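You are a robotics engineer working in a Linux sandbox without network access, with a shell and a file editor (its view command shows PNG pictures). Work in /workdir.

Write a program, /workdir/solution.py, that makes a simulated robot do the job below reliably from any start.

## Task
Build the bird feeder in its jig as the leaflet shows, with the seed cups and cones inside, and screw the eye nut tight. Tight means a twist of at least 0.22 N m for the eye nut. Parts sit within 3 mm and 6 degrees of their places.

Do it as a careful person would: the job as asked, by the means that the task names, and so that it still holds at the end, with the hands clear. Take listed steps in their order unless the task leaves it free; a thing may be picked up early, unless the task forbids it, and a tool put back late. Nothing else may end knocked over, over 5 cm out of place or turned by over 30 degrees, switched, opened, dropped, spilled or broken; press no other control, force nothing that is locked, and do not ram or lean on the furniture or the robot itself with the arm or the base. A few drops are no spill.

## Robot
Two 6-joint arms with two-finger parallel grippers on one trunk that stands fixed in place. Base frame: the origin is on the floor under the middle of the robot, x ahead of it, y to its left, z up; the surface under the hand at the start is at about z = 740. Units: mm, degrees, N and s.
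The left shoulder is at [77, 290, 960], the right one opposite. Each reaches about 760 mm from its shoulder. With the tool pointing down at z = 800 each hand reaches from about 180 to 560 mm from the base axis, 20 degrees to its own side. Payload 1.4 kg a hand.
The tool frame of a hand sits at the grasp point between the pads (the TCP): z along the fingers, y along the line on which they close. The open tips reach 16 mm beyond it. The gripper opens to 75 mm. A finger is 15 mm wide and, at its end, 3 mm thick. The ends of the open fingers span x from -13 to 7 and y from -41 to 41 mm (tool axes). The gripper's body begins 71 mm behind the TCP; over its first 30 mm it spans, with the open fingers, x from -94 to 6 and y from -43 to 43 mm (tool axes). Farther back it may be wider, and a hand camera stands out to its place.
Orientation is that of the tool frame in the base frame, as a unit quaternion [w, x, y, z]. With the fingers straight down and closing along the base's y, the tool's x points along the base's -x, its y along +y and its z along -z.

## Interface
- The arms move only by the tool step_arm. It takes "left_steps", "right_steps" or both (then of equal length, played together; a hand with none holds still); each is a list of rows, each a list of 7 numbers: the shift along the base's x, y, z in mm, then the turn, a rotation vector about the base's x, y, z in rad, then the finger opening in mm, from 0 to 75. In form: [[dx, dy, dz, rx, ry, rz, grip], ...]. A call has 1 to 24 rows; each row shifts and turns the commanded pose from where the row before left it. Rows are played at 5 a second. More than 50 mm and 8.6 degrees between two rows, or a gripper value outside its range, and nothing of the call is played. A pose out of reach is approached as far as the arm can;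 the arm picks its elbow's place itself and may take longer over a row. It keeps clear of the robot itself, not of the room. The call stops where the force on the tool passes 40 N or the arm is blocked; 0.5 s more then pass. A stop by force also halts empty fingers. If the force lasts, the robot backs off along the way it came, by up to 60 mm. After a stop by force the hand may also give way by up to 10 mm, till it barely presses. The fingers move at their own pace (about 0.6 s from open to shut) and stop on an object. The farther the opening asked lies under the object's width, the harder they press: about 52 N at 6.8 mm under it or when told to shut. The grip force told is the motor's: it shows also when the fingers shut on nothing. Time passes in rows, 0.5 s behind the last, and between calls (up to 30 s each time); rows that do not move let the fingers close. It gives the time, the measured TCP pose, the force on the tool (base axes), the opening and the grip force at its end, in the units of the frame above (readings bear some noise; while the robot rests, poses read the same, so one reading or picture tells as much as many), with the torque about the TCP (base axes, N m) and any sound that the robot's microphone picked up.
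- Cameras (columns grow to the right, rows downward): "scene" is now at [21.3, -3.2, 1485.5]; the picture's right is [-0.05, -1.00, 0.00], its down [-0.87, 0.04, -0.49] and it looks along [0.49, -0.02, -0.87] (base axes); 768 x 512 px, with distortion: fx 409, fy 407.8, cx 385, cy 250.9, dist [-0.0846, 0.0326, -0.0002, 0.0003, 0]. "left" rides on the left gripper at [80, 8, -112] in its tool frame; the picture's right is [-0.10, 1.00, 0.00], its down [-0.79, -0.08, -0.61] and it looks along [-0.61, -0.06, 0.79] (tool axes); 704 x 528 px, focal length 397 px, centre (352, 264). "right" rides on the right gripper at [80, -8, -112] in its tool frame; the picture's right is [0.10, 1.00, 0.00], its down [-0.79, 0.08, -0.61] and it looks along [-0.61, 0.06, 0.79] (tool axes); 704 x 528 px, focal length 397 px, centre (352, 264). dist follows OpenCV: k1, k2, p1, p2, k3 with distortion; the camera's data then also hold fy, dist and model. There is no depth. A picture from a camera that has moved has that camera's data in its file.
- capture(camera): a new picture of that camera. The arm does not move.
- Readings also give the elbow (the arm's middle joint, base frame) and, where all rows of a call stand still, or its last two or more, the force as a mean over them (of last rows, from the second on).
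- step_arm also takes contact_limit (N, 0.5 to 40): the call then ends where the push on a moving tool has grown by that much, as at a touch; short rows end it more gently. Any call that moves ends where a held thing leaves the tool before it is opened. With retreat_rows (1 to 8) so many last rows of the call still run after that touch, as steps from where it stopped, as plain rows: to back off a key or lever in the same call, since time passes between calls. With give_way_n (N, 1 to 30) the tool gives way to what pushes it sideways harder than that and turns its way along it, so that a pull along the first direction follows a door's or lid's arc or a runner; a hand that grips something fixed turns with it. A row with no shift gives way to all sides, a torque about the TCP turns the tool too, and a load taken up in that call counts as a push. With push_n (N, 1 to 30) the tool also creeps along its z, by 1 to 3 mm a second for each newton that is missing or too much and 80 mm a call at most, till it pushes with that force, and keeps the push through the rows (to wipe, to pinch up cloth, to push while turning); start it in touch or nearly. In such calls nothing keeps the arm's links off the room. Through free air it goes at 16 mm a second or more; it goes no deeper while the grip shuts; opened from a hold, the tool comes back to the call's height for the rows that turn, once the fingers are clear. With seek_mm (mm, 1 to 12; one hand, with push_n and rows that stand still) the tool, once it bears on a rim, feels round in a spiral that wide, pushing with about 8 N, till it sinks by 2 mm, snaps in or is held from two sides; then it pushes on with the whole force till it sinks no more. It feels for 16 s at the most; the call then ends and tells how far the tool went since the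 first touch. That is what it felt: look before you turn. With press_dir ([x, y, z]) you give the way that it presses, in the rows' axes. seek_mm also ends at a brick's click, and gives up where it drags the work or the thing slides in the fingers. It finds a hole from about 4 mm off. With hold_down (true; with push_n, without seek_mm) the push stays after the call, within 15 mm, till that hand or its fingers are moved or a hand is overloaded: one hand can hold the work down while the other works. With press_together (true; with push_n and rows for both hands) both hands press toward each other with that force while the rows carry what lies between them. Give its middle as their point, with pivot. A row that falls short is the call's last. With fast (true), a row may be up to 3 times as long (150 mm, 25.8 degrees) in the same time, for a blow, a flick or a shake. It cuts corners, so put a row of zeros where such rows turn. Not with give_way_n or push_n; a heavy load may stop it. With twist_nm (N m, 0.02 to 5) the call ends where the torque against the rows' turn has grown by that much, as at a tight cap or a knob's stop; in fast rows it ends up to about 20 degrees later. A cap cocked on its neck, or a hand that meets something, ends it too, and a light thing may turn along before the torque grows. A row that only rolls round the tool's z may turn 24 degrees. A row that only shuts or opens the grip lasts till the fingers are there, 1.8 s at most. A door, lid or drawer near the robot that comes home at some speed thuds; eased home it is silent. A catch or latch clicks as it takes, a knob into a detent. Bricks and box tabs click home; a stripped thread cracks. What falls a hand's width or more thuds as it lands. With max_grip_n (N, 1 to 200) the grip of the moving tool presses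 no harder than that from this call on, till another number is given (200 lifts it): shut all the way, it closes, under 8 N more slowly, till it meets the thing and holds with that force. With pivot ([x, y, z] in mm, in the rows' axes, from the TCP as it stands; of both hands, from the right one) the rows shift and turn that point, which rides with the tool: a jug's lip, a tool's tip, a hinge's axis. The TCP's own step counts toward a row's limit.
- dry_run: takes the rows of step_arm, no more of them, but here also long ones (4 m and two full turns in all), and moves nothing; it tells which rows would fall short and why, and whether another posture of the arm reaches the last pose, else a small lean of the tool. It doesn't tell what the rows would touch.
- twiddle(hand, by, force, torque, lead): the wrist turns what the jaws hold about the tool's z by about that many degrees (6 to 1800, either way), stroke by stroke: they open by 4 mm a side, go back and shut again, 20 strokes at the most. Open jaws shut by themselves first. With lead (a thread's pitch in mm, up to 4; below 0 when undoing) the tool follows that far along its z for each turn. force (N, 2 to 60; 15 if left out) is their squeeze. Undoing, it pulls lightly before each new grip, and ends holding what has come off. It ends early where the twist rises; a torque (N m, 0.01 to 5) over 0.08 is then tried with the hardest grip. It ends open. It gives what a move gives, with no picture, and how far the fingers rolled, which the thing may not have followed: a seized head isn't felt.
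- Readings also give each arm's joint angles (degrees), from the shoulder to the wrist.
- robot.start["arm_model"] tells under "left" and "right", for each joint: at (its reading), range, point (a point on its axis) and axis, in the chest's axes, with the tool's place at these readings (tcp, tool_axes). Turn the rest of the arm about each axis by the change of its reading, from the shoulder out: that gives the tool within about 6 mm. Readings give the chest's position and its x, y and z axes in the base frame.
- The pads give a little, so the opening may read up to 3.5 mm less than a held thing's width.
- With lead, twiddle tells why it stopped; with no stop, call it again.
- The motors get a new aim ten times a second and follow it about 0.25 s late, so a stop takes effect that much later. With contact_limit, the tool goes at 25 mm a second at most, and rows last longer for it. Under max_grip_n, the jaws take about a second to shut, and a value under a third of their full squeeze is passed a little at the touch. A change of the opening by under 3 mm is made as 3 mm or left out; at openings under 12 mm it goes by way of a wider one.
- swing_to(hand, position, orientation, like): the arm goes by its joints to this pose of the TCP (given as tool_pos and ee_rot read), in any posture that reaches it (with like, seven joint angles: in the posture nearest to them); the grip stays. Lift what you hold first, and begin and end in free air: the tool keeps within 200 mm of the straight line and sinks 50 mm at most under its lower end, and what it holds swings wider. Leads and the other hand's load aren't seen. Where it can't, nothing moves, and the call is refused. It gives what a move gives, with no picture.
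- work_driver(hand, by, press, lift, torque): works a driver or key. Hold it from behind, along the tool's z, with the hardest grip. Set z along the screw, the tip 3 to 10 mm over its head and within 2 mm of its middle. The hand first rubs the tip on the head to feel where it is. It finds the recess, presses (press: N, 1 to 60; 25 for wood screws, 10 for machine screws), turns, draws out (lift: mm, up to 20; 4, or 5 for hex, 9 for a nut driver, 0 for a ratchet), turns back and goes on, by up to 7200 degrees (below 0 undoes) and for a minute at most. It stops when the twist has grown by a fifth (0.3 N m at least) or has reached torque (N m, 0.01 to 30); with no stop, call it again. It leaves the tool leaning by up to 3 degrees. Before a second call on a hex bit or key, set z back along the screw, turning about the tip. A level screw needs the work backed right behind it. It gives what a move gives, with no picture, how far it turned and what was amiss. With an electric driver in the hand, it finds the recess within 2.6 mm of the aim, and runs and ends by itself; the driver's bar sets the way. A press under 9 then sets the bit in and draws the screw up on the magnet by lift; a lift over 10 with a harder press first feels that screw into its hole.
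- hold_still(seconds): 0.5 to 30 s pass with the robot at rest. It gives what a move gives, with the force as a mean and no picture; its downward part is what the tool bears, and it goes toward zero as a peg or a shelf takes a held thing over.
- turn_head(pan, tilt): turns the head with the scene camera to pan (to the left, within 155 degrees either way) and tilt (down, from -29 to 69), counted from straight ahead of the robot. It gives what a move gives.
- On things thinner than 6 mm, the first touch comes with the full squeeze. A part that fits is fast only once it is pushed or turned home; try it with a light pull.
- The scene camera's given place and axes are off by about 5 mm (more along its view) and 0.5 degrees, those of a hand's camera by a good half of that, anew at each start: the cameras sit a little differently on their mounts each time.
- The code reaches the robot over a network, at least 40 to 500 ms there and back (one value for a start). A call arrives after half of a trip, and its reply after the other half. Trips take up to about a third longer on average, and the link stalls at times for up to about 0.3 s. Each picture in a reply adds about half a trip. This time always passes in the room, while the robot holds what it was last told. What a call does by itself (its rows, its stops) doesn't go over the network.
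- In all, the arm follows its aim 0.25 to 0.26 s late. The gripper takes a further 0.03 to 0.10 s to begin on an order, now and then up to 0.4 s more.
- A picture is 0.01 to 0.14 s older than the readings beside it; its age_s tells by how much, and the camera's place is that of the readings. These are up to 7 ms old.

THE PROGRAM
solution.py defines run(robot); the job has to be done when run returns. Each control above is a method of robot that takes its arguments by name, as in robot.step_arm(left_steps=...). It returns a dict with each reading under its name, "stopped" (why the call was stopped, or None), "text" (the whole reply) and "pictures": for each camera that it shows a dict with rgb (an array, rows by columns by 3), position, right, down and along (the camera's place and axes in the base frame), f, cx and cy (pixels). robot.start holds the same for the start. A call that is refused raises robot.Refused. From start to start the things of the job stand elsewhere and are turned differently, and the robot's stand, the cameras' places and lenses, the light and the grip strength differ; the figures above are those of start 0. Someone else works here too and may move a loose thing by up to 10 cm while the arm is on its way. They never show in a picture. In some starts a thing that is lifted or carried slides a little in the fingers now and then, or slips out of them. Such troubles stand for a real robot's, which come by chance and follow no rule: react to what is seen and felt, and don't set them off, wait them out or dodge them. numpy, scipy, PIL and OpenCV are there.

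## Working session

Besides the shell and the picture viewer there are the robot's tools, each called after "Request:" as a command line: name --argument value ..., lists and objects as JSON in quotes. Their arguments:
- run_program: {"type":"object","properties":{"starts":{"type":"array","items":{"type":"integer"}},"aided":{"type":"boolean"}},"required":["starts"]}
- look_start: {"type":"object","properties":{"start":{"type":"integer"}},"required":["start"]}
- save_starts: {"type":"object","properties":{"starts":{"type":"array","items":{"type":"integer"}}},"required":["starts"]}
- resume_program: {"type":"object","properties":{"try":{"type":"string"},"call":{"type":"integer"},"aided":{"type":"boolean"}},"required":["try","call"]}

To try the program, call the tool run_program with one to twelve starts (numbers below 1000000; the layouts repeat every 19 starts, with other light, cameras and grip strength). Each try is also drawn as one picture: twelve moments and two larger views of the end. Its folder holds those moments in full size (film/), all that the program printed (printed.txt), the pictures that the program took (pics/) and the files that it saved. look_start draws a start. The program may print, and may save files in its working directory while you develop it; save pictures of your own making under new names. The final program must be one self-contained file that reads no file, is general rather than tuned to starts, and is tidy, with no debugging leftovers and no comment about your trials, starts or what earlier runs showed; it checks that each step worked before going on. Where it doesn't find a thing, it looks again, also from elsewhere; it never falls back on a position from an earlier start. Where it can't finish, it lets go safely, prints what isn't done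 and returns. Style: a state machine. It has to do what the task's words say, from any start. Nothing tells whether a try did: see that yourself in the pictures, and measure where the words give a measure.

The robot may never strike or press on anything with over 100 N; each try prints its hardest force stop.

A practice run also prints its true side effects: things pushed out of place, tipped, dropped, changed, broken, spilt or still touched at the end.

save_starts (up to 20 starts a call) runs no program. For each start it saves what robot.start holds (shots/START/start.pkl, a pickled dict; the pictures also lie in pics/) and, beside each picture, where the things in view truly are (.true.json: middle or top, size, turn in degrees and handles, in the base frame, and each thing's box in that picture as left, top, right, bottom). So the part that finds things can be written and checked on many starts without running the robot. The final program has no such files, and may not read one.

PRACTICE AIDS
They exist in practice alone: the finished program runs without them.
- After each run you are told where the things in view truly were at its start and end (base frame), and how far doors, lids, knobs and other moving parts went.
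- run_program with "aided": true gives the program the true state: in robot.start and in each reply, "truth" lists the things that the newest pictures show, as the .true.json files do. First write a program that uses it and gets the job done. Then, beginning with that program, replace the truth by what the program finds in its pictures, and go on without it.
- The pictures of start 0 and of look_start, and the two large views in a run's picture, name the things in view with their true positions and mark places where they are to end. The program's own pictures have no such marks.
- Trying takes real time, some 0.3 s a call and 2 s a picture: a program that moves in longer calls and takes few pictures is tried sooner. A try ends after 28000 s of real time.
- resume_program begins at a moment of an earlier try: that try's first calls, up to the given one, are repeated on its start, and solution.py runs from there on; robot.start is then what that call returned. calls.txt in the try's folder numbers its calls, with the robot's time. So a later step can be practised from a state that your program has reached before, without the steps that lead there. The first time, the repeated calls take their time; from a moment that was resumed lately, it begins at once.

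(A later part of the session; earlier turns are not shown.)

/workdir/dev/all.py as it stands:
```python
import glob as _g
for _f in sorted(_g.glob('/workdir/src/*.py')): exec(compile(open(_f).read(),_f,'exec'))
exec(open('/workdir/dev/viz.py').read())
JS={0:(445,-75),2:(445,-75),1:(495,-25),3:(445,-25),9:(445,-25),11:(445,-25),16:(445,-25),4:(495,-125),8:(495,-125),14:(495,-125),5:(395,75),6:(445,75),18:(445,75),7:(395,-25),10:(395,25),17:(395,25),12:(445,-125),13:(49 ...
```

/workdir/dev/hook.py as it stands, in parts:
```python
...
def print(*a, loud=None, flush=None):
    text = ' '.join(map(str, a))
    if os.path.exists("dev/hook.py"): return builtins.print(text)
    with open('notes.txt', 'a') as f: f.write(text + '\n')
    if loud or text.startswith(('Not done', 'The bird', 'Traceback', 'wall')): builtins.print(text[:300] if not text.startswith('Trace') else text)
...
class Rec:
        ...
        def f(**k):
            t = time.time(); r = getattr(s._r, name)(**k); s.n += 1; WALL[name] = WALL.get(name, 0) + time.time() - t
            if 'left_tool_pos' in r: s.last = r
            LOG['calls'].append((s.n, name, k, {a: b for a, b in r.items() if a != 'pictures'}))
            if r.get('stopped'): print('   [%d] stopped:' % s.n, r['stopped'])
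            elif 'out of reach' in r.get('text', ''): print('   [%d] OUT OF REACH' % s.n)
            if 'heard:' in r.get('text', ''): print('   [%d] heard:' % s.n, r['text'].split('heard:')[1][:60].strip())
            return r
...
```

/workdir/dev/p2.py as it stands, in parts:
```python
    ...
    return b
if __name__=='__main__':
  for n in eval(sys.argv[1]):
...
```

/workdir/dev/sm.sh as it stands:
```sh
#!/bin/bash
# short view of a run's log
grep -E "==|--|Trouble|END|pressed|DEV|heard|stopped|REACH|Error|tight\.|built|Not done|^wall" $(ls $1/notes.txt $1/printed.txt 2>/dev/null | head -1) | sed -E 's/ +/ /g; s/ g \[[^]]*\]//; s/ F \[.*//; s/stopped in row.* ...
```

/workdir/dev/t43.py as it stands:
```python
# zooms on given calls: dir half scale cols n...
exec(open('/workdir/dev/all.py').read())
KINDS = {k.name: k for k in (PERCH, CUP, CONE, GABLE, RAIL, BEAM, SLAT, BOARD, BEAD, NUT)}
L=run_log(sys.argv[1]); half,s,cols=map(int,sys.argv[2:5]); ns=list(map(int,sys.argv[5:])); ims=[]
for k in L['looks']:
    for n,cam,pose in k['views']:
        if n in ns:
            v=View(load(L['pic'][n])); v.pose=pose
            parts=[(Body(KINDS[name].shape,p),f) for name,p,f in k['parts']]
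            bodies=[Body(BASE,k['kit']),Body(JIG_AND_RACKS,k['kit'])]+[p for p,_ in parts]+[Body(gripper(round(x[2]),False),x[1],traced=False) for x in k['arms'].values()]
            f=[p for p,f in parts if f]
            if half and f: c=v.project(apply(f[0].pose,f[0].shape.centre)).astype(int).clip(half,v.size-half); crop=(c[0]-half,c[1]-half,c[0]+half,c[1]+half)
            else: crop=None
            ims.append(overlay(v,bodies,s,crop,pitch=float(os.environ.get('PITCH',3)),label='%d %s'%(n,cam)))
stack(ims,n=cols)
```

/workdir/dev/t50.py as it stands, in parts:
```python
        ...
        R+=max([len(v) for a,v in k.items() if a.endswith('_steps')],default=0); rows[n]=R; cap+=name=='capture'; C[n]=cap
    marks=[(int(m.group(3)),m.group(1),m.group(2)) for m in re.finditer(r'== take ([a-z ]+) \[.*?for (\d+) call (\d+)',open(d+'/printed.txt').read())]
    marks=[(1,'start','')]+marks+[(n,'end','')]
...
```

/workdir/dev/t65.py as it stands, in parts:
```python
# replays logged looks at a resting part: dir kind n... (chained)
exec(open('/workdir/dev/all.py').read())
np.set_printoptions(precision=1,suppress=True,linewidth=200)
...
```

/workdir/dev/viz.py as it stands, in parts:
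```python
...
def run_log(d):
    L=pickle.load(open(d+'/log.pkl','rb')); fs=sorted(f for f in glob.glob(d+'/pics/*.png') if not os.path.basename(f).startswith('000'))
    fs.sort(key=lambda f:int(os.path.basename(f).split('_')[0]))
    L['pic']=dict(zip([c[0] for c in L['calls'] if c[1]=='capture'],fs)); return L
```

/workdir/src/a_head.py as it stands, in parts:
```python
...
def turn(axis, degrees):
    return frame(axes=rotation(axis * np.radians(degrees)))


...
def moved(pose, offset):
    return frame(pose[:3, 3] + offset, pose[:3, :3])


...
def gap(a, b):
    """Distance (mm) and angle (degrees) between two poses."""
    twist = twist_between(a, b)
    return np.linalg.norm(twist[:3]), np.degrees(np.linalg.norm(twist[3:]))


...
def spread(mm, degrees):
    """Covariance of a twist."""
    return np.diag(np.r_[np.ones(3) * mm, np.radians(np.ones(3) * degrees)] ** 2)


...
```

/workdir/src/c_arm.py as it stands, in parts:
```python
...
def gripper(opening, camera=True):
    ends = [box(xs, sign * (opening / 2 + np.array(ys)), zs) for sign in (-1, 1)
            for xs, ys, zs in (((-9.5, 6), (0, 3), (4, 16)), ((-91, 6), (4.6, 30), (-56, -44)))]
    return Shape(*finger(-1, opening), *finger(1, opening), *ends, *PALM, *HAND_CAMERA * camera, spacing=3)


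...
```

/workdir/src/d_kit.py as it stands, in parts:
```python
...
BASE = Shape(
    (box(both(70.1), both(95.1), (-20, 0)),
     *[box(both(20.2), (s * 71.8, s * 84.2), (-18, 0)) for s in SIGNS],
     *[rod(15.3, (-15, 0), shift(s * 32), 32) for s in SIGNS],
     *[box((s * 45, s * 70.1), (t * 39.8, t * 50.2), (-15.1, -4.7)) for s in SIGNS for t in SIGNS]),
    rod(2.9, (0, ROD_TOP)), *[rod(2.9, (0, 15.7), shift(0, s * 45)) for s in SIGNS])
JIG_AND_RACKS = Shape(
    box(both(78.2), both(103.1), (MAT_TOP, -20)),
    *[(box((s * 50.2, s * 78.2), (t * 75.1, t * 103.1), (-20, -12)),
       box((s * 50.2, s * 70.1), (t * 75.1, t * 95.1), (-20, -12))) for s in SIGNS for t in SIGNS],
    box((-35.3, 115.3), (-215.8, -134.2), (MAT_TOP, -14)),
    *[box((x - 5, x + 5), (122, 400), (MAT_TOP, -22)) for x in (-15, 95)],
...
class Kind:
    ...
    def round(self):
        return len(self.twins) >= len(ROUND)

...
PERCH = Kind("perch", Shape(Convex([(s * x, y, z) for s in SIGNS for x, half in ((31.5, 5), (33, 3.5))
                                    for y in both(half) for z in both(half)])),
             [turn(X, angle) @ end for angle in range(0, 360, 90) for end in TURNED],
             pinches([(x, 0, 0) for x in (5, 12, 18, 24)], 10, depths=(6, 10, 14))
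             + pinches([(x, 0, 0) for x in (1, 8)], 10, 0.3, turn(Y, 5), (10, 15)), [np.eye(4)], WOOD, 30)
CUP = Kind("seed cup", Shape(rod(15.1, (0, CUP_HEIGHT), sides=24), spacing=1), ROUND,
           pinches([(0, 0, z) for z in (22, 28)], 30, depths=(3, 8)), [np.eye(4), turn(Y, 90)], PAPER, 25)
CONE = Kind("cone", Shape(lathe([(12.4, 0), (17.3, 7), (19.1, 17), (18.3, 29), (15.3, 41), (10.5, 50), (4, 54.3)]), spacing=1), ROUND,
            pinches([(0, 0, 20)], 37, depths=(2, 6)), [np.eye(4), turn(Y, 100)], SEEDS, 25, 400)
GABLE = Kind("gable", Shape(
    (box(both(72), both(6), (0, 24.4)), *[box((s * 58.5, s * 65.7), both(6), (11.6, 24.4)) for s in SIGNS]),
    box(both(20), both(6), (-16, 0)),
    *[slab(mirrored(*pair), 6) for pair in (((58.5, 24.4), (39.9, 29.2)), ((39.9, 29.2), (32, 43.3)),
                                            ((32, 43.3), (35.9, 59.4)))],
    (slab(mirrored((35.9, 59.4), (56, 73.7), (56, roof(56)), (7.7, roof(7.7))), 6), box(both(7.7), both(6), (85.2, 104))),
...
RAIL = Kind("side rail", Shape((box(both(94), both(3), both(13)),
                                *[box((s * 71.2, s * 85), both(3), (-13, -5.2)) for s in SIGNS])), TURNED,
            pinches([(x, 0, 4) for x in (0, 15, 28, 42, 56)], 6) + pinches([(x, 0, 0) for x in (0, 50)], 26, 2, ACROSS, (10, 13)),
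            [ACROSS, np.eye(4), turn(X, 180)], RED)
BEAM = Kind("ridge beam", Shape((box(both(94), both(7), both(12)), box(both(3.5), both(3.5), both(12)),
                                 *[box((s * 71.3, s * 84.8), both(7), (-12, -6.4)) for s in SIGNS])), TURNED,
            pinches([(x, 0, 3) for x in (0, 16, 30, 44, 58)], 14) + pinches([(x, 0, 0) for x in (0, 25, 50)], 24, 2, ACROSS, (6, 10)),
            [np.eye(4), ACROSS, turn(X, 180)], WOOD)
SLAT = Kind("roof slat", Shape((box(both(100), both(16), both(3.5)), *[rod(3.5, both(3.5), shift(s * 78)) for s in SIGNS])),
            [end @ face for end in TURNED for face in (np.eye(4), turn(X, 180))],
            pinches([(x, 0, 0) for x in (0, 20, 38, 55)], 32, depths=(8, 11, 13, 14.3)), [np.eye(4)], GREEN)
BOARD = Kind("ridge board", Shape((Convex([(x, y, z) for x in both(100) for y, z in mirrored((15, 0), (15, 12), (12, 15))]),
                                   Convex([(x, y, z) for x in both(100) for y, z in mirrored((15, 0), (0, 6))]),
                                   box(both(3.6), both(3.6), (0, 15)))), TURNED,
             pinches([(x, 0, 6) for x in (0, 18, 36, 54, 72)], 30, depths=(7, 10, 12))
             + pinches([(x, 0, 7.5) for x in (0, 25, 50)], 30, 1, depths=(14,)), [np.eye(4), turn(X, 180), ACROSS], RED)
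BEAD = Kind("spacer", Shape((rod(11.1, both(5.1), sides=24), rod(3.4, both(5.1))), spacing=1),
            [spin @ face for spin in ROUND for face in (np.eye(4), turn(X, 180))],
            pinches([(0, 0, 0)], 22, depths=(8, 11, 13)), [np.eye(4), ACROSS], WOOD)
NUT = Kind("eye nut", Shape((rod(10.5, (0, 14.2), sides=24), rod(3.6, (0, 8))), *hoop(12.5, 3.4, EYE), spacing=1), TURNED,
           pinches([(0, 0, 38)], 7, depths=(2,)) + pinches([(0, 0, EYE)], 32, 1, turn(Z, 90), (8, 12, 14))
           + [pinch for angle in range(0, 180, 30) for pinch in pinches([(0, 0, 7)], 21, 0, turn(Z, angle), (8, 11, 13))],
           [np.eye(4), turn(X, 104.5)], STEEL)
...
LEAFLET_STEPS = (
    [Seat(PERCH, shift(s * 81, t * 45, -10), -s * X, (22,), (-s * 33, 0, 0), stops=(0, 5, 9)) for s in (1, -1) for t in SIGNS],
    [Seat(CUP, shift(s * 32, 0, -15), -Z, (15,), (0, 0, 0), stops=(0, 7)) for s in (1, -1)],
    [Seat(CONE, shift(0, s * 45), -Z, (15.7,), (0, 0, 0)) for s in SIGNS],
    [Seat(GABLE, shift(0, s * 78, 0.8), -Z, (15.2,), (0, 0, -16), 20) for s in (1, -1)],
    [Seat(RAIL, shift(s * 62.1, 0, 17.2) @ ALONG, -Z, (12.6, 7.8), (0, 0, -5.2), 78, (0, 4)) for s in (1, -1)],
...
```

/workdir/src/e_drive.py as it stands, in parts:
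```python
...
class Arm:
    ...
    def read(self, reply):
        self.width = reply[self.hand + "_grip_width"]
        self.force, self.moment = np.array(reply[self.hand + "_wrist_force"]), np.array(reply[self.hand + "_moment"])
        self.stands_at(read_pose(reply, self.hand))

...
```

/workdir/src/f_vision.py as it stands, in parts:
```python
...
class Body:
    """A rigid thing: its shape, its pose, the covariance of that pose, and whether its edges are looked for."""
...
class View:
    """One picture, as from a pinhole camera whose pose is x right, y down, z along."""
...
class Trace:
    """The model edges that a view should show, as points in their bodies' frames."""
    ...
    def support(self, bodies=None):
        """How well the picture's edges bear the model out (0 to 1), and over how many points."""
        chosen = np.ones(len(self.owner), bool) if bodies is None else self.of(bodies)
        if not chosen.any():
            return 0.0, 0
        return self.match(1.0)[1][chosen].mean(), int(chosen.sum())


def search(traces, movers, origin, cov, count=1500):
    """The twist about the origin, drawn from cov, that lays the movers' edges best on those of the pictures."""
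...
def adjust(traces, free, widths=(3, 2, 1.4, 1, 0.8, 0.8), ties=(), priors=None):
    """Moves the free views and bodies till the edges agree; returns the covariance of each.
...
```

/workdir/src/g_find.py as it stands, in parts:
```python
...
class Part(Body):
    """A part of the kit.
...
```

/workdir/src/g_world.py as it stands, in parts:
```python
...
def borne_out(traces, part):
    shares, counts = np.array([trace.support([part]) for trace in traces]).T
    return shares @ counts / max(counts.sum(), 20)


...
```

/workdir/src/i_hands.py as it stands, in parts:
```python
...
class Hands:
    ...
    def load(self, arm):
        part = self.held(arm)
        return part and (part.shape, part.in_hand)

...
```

```bash
cd /workdir; grep -E "survey|==|--|Trouble" runs/027_start140/notes.txt | sed -E 's/ +/ /g; s/ g \[[^]]*\]//' | cut -c1-260 | sed -n '1,1p;10,28p'; echo; dev/sm.sh runs/027_start144 170 | sed -n '/for 15/,$p' | head -60
```

```text
 survey [(' beam', 4.8, 20, -405, -18, 2), ('board', 4.6, -63, 475, -38, 2), ('pacer', 3.7, -116, -257, -22, 2), ('cone', 3.3, -120, -82, -31, 1), ('d cup', 3.2, -58, 398, -30, 4), ('cone', 2.8, -189, -391, -30, 2), ('e nut', 2.5, -115, -355, -29, 1), ('d cup'
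 -- fit perch [-127 268 14] for 3 call 169 cost 8.2 left z [ 0.1 0. -1. ] [ 0.1 0. -1. ] stop 9 sl 47 0s
 == take seed cup [-58 398 -30] for 4 call 207 cost 3.2 left z [-0. -0.1 -1. ] [-0.1 -0.1 -1. ] stop 0 sl 22 4s
 -- fit seed cup [-59 396 2] for 4 call 218 cost 1.9 left z [-0. -0.1 -1. ] [-0. -0.1 -1. ] stop 0 sl 22 0s
Trouble: no way was found to take the seed cup.
 survey [(' beam', 4.8, 20, -405, -18, 2), ('board', 4.6, -63, 475, -38, 2), ('pacer', 3.7, -116, -257, -22, 2), ('cone', 3.3, -120, -82, -31, 1), ('cone', 2.8, -189, -391, -30, 2), ('e nut', 2.5, -115, -355, -29, 1), ('d cup', 1.7, 77, -176, -3, 91)] missing 
Trouble: no way was found to take the seed cup.
 survey [(' beam', 4.8, 20, -405, -18, 2), ('board', 4.6, -63, 475, -38, 2), ('pacer', 3.7, -116, -257, -22, 2), ('cone', 3.3, -120, -82, -31, 1), ('cone', 2.8, -189, -391, -30, 2), ('e nut', 2.5, -115, -355, -29, 1), ('d cup', 2.1, -207, 373, -37, 1)] missing
Trouble: no way was found to take the seed cup.
 survey [(' beam', 4.8, 20, -405, -18, 2), ('board', 4.6, -63, 475, -38, 2), ('pacer', 3.7, -116, -257, -22, 2), ('cone', 3.3, -120, -82, -31, 1), ('cone', 2.8, -189, -391, -30, 2), ('e nut', 2.5, -115, -355, -29, 1), ('d cup', 2.1, -207, 373, -37, 1)] missing
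Trouble: no way was found to take the seed cup.
 survey [(' beam', 4.8, 20, -405, -18, 2), ('board', 4.6, -63, 475, -38, 2), ('pacer', 3.7, -116, -257, -22, 2), ('cone', 3.3, -120, -82, -31, 1), ('cone', 2.8, -189, -391, -30, 2), ('e nut', 2.5, -115, -355, -29, 1), ('d cup', 1.6, -206, 374, -37, 2)] missing
Trouble: no way was found to take the seed cup.
 survey [(' beam', 4.8, 20, -405, -18, 2), ('board', 4.6, -63, 475, -38, 2), ('pacer', 3.7, -116, -257, -22, 2), ('cone', 3.3, -120, -82, -31, 1), ('cone', 2.8, -189, -391, -30, 2), ('e nut', 2.5, -115, -355, -29, 1), ('d cup', 1.6, -206, 374, -37, 2)] missing
Trouble: no way was found to take the seed cup.
 survey [(' beam', 4.8, 20, -405, -18, 2), ('board', 4.6, -63, 475, -38, 2), ('pacer', 3.7, -116, -257, -22, 2), ('cone', 3.3, -120, -82, -31, 1), ('cone', 2.8, -189, -391, -30, 2), ('e nut', 2.5, -115, -355, -29, 1), ('d cup', 1.8, -203, 381, -37, 15)] missin
Trouble: no way was found to take the seed cup.
 survey [(' beam', 4.8, 20, -405, -18, 2), ('board', 4.6, -63, 475, -38, 2), ('pacer', 3.7, -116, -257, -22, 2), ('cone', 3.3, -120, -82, -31, 1), ('cone', 2.8, -189, -391, -30, 2), ('e nut', 2.5, -115, -355, -29, 1), ('d cup', 1.8, -203, 381, -37, 15)] missin
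Trouble: no way was found to take the seed cup.
 survey [(' beam', 4.8, 20, -405, -18, 2), ('board', 4.6, -63, 475, -38, 2), ('pacer', 3.7, -116, -257, -22, 2), ('cone', 3.3, -120, -82, -31, 1), ('cone', 2.8, -189, -391, -30, 2), ('e nut', 2.5, -115, -355, -29, 1), ('d cup', 2.0, -203, 382, -41, 14)] missin

 == take roof slat [ 40 262 -18] for 15 call 628 cost 16.4 left z [ 0.5 -0. -0.9] [-0.2 -0.5 -0.9] stop 6.0 sl 11 2s
 -- fit roof slat [ 44 262 12] for 15 call 638 cost 13.1 left z [ 0.5 0. -0.9] [-0.2 -0.5 -0.8] stop 6.0 sl 12 0s
 END [-2. 0.7 -3.3 -1.7 0.7 -2.7] tilt [ 0.3 -10.1 -0.1]
Trouble: the roof slat is not quite in its seat.
 == take roof slat [ 23 1 106] for 15 call 668 cost 26.0 left z [-0.2 -0.6 -0.7] [ 0.1 -0.7 -0.7] stop 0.0 sl 36 HANDOVER 17s
Trouble: no way was found to take the roof slat.
 == take roof slat [ 23 1 107] for 15 call 683 cost 21.0 right z [-0.1 0.6 -0.8] [-0.1 0.6 -0.8] stop 6.0 sl 17 11s
Trouble: no way was found to take the roof slat.
 == take roof slat [ 40 322 -18] for 15 call 718 cost 18.5 left z [ 0.5 -0. -0.9] [-0.2 -0.5 -0.9] stop 6.0 sl 11 1s
 -- fit roof slat [ 42 322 13] for 15 call 727 cost 14.0 left z [ 0.5 -0. -0.9] [-0.2 -0.5 -0.8] stop 4.6 sl 11 0s
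Trouble: the roof slat did not go in.
 -- set_down roof slat [ 35 2 168] for 15 call 816 cost 12.9 left z [-0.1 -0.6 -0.8] [ 0. -0.5 -0.9] stop 3 sl 60 0s
 == take roof slat [-158 -195 -26] for 15 call 828 cost 26.1 right z [-0. -0. -1.] [ 0.1 1. -0.3] stop 0.0 sl 21 HANDOVER 17s
 -- hand_over roof slat [-158 -195 6] for 15 call 841 cost 18.5 right z [-0. -0. -1.] [-0.2 0.9 -0.4] stop 0.0 sl 35 HANDOVER 6s
 -- fit roof slat [-176 173 124] for 15 call 859 cost 16.0 left z [-0.2 -0.9 -0.5] [-0.1 -0.9 -0.5] stop 6.0 sl 20 0s
Trouble: the roof slat did not go in.
 -- fit roof slat [ 35 1 163] for 15 call 942 cost 15.6 left z [-0.1 -0.9 -0.5] [-0.1 -0.9 -0.5] stop 6.0 sl 21 0s
 END [ 1.1 0.1 -0.4 -1.3 0.1 -0.3] tilt [0. 0.6 0.9]
Trouble: no way was found to take the roof slat.
Not done: put in the roof slat; put in the ridge board; put in the spacer; put in the eye nut; tighten the eye nut.
wall 5797 {'step_arm': 4597, 'capture': 454} cpu 629 MB 349
```

```bash
cd /workdir; awk '/take roof slat \[ *40 *262/,/take roof slat \[ *40 *322/' runs/027_start144/notes.txt | sed -E 's/ +/ /g' | cut -c1-150 | head -48; grep -n "stopped" runs/027_start144/notes.txt | cut -c1-140; for s in 136 137 138 139 141 142 143 145 146 147; do echo "$s $(grep -E -- '-- fit roof slat|END' runs/027_start$s/notes.txt | awk '/fit roof/{f=1; printf "| %s c%s %s stop%s ", $(NF>0?0:0)~/for 15/?"15":($0~/for 16/?"16":"o"), gensub(/.*cost ([0-9.]+).*/,"\\1",1), gensub(/.*cost [0-9.]+ (.).*/,"\\1",1), gensub(/.*stop ([0-9.]+).*/,"\\1",1); next} /END/&&f{print gensub(/ +/," ","g",gensub(/.*END +(.*) F.*/,"\\1",1)); f=0}' | grep -E '15 c|16 c' | tr '\n' ' ')"; done
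```

```text
 == take roof slat [ 40 262 -18] for 15 call 628 cost 16.4 left g [ 44.8 0. -12.6] z [ 0.5 -0. -0.9] [-0.2 -0.5 -0.9] stop 6.0 sl 11 2s
 look l#631 d1.0/0.2 | [ 0.3 0.2 -0.2 0. 0. 0.2] s0.85
 look l#633 d1.0/0.2 | [ 0.3 -0.1 -0. -0. -0. -0. ] s0.83
 shut [ 0.4 0.2 -0.4 0.1 0.1 0. ] 30.8 32 [-0.5 -0.3 0.5]
 look l#638 d1.0/0.2 | [ 0.3 0.6 0.2 0.1 0.1 -0.5] s0.80
 -- fit roof slat [ 44 262 12] for 15 call 638 cost 13.1 left g [-44.6 0. 12.5] z [ 0.5 0. -0.9] [-0.2 -0.5 -0.8] stop 6.0 sl 12 0s
 look l#642 d1.6/0.3 r#643 d1.3/0.2 | [ 1.2 1.3 0.5 0.3 0.3 -0.3] s0.70
 look l#645 d0.5/0.2 r#646 d0.8/0.2 | [ 0.7 0.8 0.1 0.1 -0.9 -0.1] s0.74
 hover [ -0.6 -0.1 -12.2 0. -0. -12.4] tilt [-0.1 0. -0.2] F [ 1.5 -0.4 0.2]
 down [-0.2 0.8 -4.2 -0. 0.8 -4.5] tilt [-0.1 -0. -0.1] F [ 3.8 -0.1 5.9]
 look l#649 d0.9/0.3 r#650 d0.7/0.2 | [ 1.2 -0.1 1.5 -0.3 0.2 0.1] s0.72
 seen [-0.7 0.7 -6.4 -0.5 0.7 -5.8] tilt [ 0.2 0.2 -0.1] F [ 3.8 -0.1 5.9]
 look l#654 d1.5/0.2 r#655 d0.5/0.1 | [ 0.5 0.3 -3.2 0.1 0.6 0.2] s0.68
 END [-2. 0.7 -3.3 -1.7 0.7 -2.7] tilt [ 0.3 -10.1 -0.1] F [ 0.5 -0.9 0.1]
Trouble: the roof slat is not quite in its seat.
 look l#662 d1.7/0.2
 look l#664 d1.1/0.2
 look r#666 d0.7/0.2
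 look r#668 d0.2/0.0
 survey [(' slat', 0.0, 23, 1, 106, 12), ('board', 3.8, -106, 444, -34, 15), ('pacer', 2.7, -112, -439, -32, 0), ('e nut', 2.4, -42, -419, -18, 98)] m
 == take roof slat [ 23 1 106] for 15 call 668 cost 26.0 left g [ 28.9 0. -11.2] z [-0.2 -0.6 -0.7] [ 0.1 -0.7 -0.7] stop 0.0 sl 36 HANDOVER 17s
 look l#670 d2.2/0.4 | [ 4.4 0.8 3.4 0.5 -35.8 0.1] s0.51
Trouble: no way was found to take the roof slat.
 look l#677 d1.7/0.2
 look l#679 d1.2/0.2
 look r#681 d0.6/0.2
 look r#683 d1.0/0.2
 survey [('board', 3.8, -106, 444, -34, 15), ('pacer', 2.7, -112, -439, -32, 0), ('e nut', 2.4, -42, -419, -18, 98), (' slat', 1.7, 23, 1, 107, 8)] mi
 == take roof slat [ 23 1 107] for 15 call 683 cost 21.0 right g [46.9 -0. 11.2] z [-0.1 0.6 -0.8] [-0.1 0.6 -0.8] stop 6.0 sl 17 11s
 look r#685 d1.4/0.1 | [ -0. -0.7 0.8 -1.8 -28. -1. ] s0.45
Trouble: no way was found to take the roof slat.
 look l#692 d1.4/0.1
 look l#694 d1.2/0.4
 look r#696 d0.3/0.2
 look r#698 d0.4/0.0
 survey [('board', 3.8, -106, 444, -34, 15), ('pacer', 2.7, -112, -439, -32, 0), ('e nut', 2.4, -42, -419, -18, 98), (' slat', 1.7, 23, 0, 108, 20)] m
Trouble: no way was found to take the roof slat.
 look l#705 d1.4/0.2
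 look l#707 d0.9/0.2
 look r#709 d0.3/0.2
 look r#711 d0.1/0.1
 look r#713 d0.7/0.2
 look l#715 d1.4/0.3
 look r#718 d0.4/0.3
 survey [('board', 3.8, -106, 444, -34, 15), ('pacer', 2.7, -112, -439, -32, 0), ('e nut', 2.4, -42, -419, -18, 98), (' slat', 1.8, -241, -256, -38, 6
 == take roof slat [ 40 322 -18] for 15 call 718 cost 18.5 left g [44.8 -0. 12.6] z [ 0.5 -0. -0.9] [-0.2 -0.5 -0.9] stop 6.0 sl 11 1s
223:   [404] stopped: stopped in row 9 (right hand): the force on the tool changed by as much as was asked; the commanded pose now lies on t
224:Trouble: stopped in row 9 (right hand): the force on the tool changed by as much as was asked; the commanded pose now lies on the row's 
225:   [406] stopped: stopped in row 8 (right hand): the force on the tool passed its limit at 45 N (the readings are from after the stop); 
226:Trouble: stopped in row 8 (right hand): the force on the tool passed its limit at 45 N (the readings are from after the stop); the comma
136 | 15 c11.5 l stop4.6 [-0.2 -0.1 0.1 -0.2 -0.1 0.5] tilt [0.1 2.6 0. ] | 16 c9.7 l stop6.0 [ 0.6 -0.4 -0.5 0.9 -0.4 -0.5] tilt [-0. 1.2 -0.1] 
137 | 15 c19.4 r stop6.0 [-0.4 0.5 -0.1 -0.1 0.5 -0.1] tilt [-0. 1.1 -0.1] | 16 c12.9 l stop6.0 [ 0.7 0.1 -0.5 0.5 0.1 -0. ] tilt [0.2 0.9 0.1] 
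138 | 15 c11.4 l stop6.0 [-1.2 0.6 -1.5 -1.2 0.6 -1.2] tilt [ 0.1 -3.1 0. ] | 16 c8.0 l stop4.6 [ 1.2 0.3 -0.2 0.6 0.2 0.1] tilt [0.1 1.7 0.2] 
139 | 15 c12.1 l stop6.0 [-0.9 0.2 -0.6 -0.9 0.2 -0.8] tilt [-0.1 -1.2 0. ] | 16 c7.7 l stop4.6 [ 0.6 0.4 -0. 1.1 0.4 0.2] tilt [ 0.1 -0.7 -0.2] 
141 | 15 c17.6 r stop6.0 [-0.8 0.1 0.2 -0.3 0.1 0.3] tilt [ 0. 1.1 -0.2] | 16 c12.7 l stop6.0 [ 0.2 0.3 -0.4 0.2 0.3 -0.1] tilt [0.1 0.8 0. ] 
142 | 15 c15.3 l stop6.0 [-1.2 0.5 -0.5 -1.1 0.5 -0.6] tilt [-0. 0.2 -0. ] | 16 c8.6 l stop4.6 [ 0.7 0.5 -0.6 0.7 0.5 -0.5] tilt [0. 1.2 0. ] 
143 | 15 c11.3 l stop6.0 [-0.3 0.4 -0.2 -0.5 0.4 0.1] tilt [0.1 1.5 0.1] | 16 c7.4 l stop4.6 [ 0.5 0.5 -0.5 0.3 0.5 -0.7] tilt [-0.1 0.9 0.1] 
145 | 15 c15.8 r stop6.0 | 15 c16.8 l stop6.0 | 15 c7.2 l stop0.0 | 15 c14.7 r stop6.0 [-1.1 -0.7 -1.3 -0.8 -0.7 -1.5] tilt [-0. -3.5 -0.1] | 16 c9.7 l stop6.0 [ 0.6 0. -0.5 0.7 0. -0.2] tilt [ 0.1 1. -0.1] 
146 | 15 c19.4 l stop6.0 | 15 c19.9 l stop6.0 | 15 c15.2 l stop4.6 [-1.3 0.2 -0.4 -0.6 0.2 -0.3] tilt [ 0.1 0.8 -0.2] | 16 c9.4 l stop4.6 [ 0.7 0.2 -0.6 0.8 0.2 -0.5] tilt [ 0.1 0.6 -0. ] 
147 | 15 c16.5 r stop6.0 | 15 c12.8 r stop6.0 | 15 c15.8 r stop6.0 [-0. 0.1 0.4 0. 0.1 0.3] tilt [-0. 0.8 -0. ] | 16 c12.8 l stop6.0 [ 0.4 0.3 -0.5 0.2 0.3 -0.2] tilt [0.1 0.8 0.1] 
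```

```bash
cd /workdir; PITCH=2 python3 dev/t43.py runs/027_start144 150 2 3 649 650 654 655 670 685
```

```text
(no output)
```

View /workdir/pics/z.png

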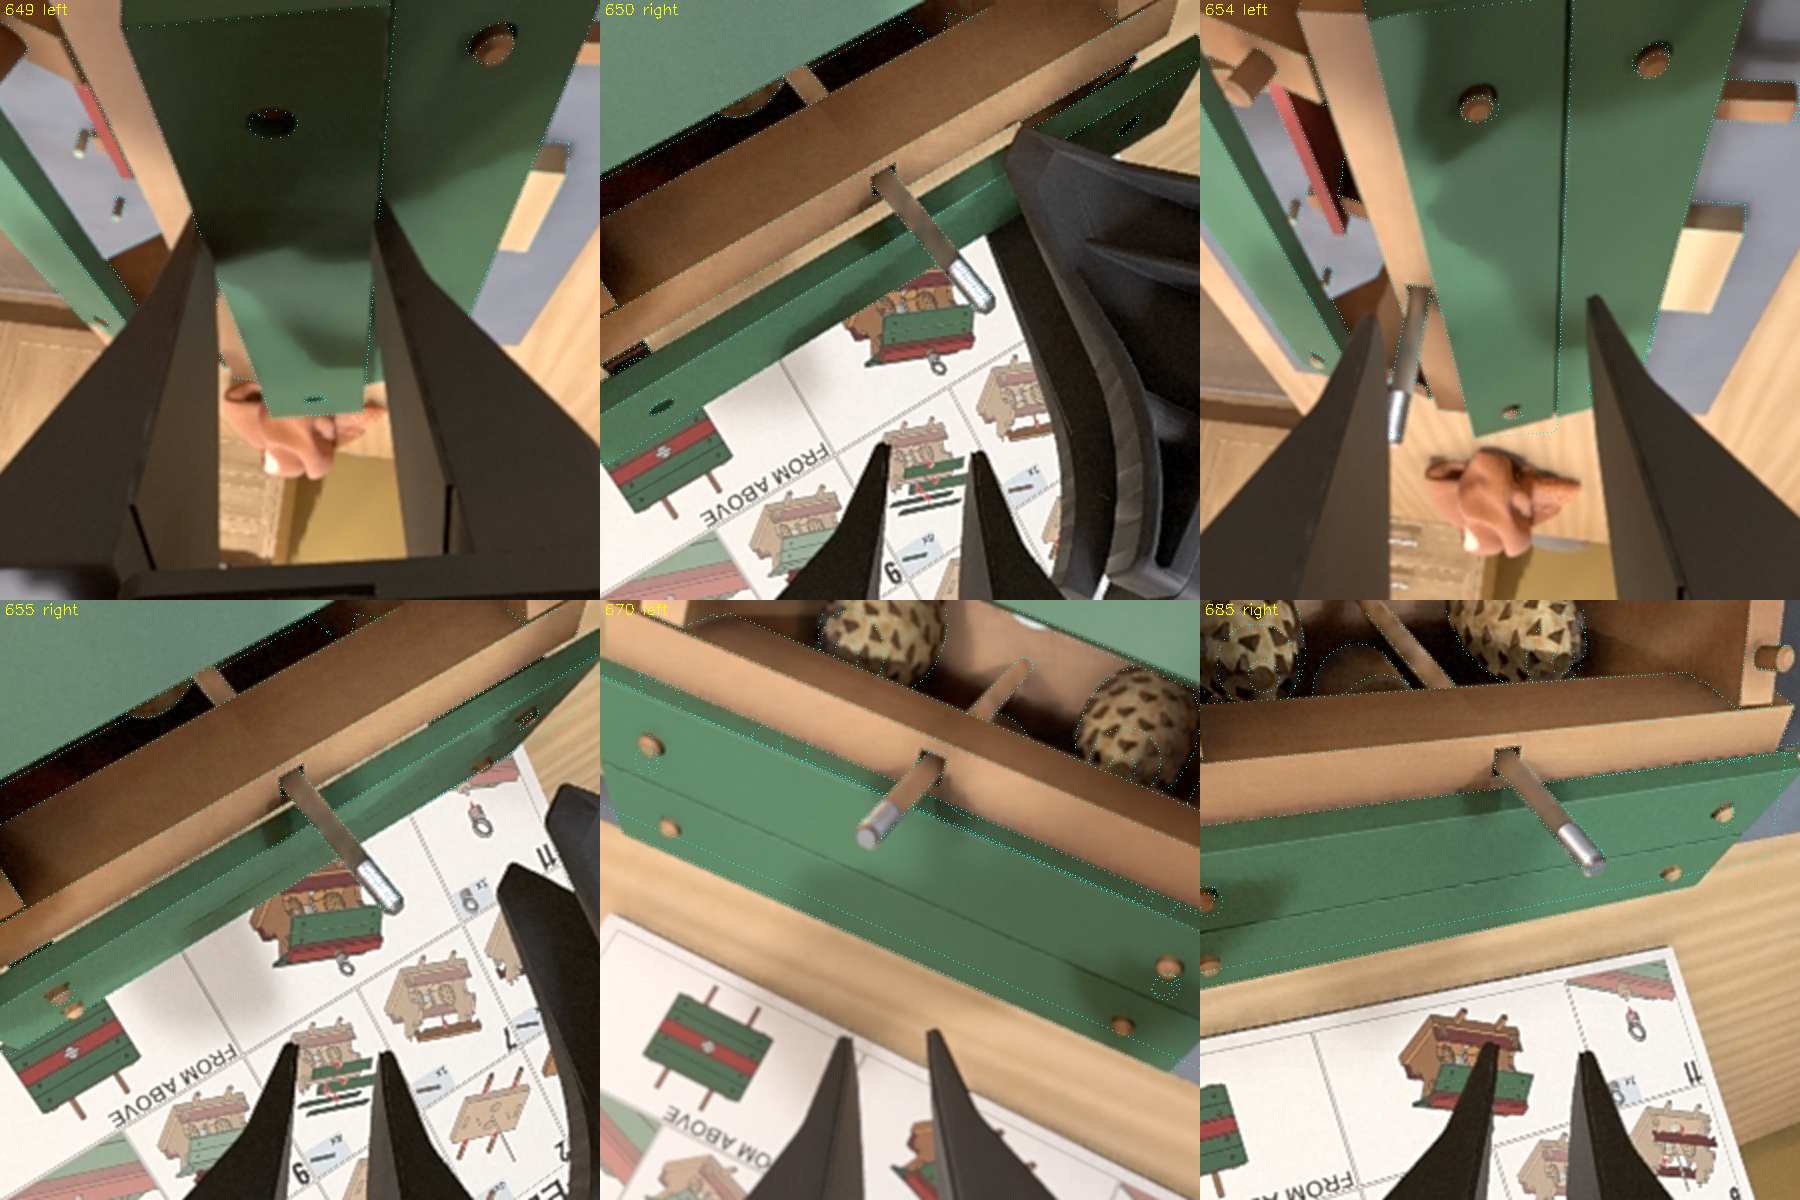

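```bash
cd /workdir; sed -n '/^class Trace/,/^def search/p' src/f_vision.py | sed -n '1,200p' | grep -n "def support" -B32 -A14 | cut -d- -f2- | cut -c1-160; cat > dev/t66.py <<'E'
# replays seat checks: dir[,n]... ; support of home against the logged pose
exec(open('/workdir/dev/all.py').read())
np.set_printoptions(precision=1,suppress=True,linewidth=200)
KINDS = {k.name: k for k in (PERCH, CUP, CONE, GABLE, RAIL, BEAM, SLAT, BOARD, BEAD, NUT)}
SEATS = [s for step in LEAFLET_STEPS for s in step]
import re
def ends(d):
    out=[]; lines=open(d+'/notes.txt').read().split('\n')
    for i,l in enumerate(lines):
        m=re.search(r'for (\d+) call',l)
        if m: seat=int(m.group(1))
        if l.strip().startswith('END'): out.append((seat,int(re.search(r'#(\d+)',lines[i-1]).group(1))))
    return out
def scene(L,n):
    i=next(i for i,k in enumerate(L['looks']) if k['views'][0][0]==n); k=L['looks'][i]; views=[]
    for m,cam,pose in k['views']:
        v=View(load(L['pic'][m])); v.pose=pose; views.append(v)
    parts=[Part(KINDS[name].shape,p,spread(1.5,3),True,KINDS[name]) for name,p,f in k['parts']]; part=parts[[f for _,_,f in k['parts']].index(True)]
    bodies=[Body(BASE,k['kit']),Body(JIG_AND_RACKS,k['kit'])]+parts+[Body(gripper(round(x[2]),False),x[1],traced=False) for x in k['arms'].values()]
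    return k,views,part,bodies
if __name__=='__main__':
  for d in sys.argv[1:]:
    d='runs/'+d; L=run_log(d)
    for s,n in ends(d):
        if s not in (15,16): continue
        k,views,part,bodies=scene(L,n); seat=SEATS[s]; logged=part.pose
        home=min((k['kit']@seat.pose@t for t in part.kind.twins),key=lambda p:gap(p,logged)[1]); way=k['kit'][:3,:3]@seat.way; out=[]
        sg=np.sign((home[:3,1]@(k['kit']@seat.pose)[:3,1]))
        for name,p in (('logged',logged),('home',home),('up3',moved(home,-3*way)),('up6',moved(home,-6*way)),('r+',moved(home,-3*way)@turn(X,10)),('r-',moved(home,-3*way)@turn(X,-10))):
            part.pose=p; part.cov=spread(.6,.6); tr=[Trace(v,bodies,[part],2) for v in views]; adjust(tr,[part],(1.4,1,1),priors={part:p})
            out.append('%s %.2f(%d)'%(name,borne_out(tr,part),sum(t.support([part])[1] for t in tr)))
        print(d[-3:],s,n,'%.1f %.1f'%gap(logged,home),' '.join(out))
E
time python3 dev/t66.py 027_start144 027_start138 027_start145 027_start139 027_start136 027_start146
```

```text
        self.across = self.along[:, ::-1] * (-1, 1)

    def of(self, bodies):
        return np.isin(self.owner, [i for i, body in enumerate(self.bodies) if body in bodies])

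    def bins(self):
        return (np.arctan2(self.across[:, 1], self.across[:, 0]) / np.pi * View.BINS).round().astype(int) % View.BINS

    def jacobian(self, origin):
        """Pixel motion for a twist of the points about the origin: n x 2 x 6."""
        return np.concatenate([self.motion, np.cross((self.points - origin)[:, None], self.motion)], axis=2)

    def measure(self, reach):
        """Finds the picture's edges across each model edge: their offsets and how clear they are."""
        steps = np.arange(-reach - 2, reach + 3)
        grid = self.pixels[:, None] + steps[:, None] * self.across[:, None]
        profile = sum(self.view.sample(self.view.channels, grid + k * self.along[:, None]) for k in (-1.5, 0, 1.5)) / 3
        slope = np.linalg.norm(profile[:, 2:] - profile[:, :-2], axis=2) / 2
        before, here, after = slope[:, :-2], slope[:, 1:-1], slope[:, 2:]
        contrast = np.maximum(here - 0.6, 0) / (profile[:, 2:-2, 0] + 25)
        self.clarity = np.where((here >= before) & (here > after), contrast ** 2 / (contrast ** 2 + 0.018 ** 2), 0)
        self.offsets = steps[2:-2] + 0.5 * (after - before) / np.maximum(2 * here - before - after, 1e-6)
        self.anchor, self.normal = self.pixels.copy(), self.across.copy()
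        return self

    def match(self, width):
        """For each point, the offset to the likeliest edge and the weight that it deserves."""
        offsets = self.offsets - ((self.pixels - self.anchor) * self.normal).sum(1)[:, None]
        likely = self.clarity * np.exp(-0.5 * (offsets / width) ** 2)
        rows, best = np.arange(len(offsets)), likely.argmax(1)
        return offsets[rows, best], likely[rows, best] ** 2 / (likely.sum(1) + 0.05)

47:    def support(self, bodies=None):
        """How well the picture's edges bear the model out (0 to 1), and over how many points."""
        chosen = np.ones(len(self.owner), bool) if bodies is None else self.of(bodies)
        if not chosen.any():
            return 0.0, 0
        return self.match(1.0)[1][chosen].mean(), int(chosen.sum())


def search(traces, movers, origin, cov, count=1500):
144 15 654 3.3 10.3 logged 0.68(737) home 0.66(804) up3 0.41(818) up6 0.47(814) r+ 0.54(734) r- 0.38(814)
144 15 1013 0.4 1.1 logged 0.49(426) home 0.54(418) up3 0.20(562) up6 0.53(558) r+ 0.38(582) r- 0.35(451)
138 15 606 1.8 3.2 logged 0.79(715) home 0.74(702) up3 0.49(840) up6 0.35(836) r+ 0.50(748) r- 0.45(829)
138 16 634 0.8 1.7 logged 0.74(691) home 0.74(689) up3 0.63(708) up6 0.52(708) r+ 0.45(713) r- 0.60(594)
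145 15 724 1.8 3.8 logged 0.77(669) home 0.74(542) up3 0.45(686) up6 0.27(686) r+ 0.42(761) r- 0.53(705)
145 16 752 0.7 1.0 logged 0.85(717) home 0.85(718) up3 0.62(737) up6 0.55(732) r+ 0.55(738) r- 0.48(623)
139 15 627 1.1 1.3 logged 0.79(632) home 0.75(733) up3 0.41(781) up6 0.36(789) r+ 0.59(703) r- 0.41(787)
139 16 655 1.0 0.7 logged 0.78(536) home 0.68(606) up3 0.59(615) up6 0.55(612) r+ 0.53(618) r- 0.52(506)
136 15 617 0.5 2.8 logged 0.80(508) home 0.79(511) up3 0.49(665) up6 0.33(673) r+ 0.59(683) r- 0.44(646)
136 16 645 0.9 1.3 logged 0.82(718) home 0.81(723) up3 0.55(741) up6 0.62(722) r+ 0.66(731) r- 0.58(616)
146 15 876 1.2 0.9 logged 0.78(345) home 0.76(340) up3 0.32(485) up6 0.35(519) r+ 0.48(519) r- 0.34(365)
146 16 905 0.9 0.7 logged 0.79(750) home 0.78(757) up3 0.46(778) up6 0.53(771) r+ 0.68(778) r- 0.57(652)
real	0m3.395s
user	0m3.139s
sys	0m0.167s
```

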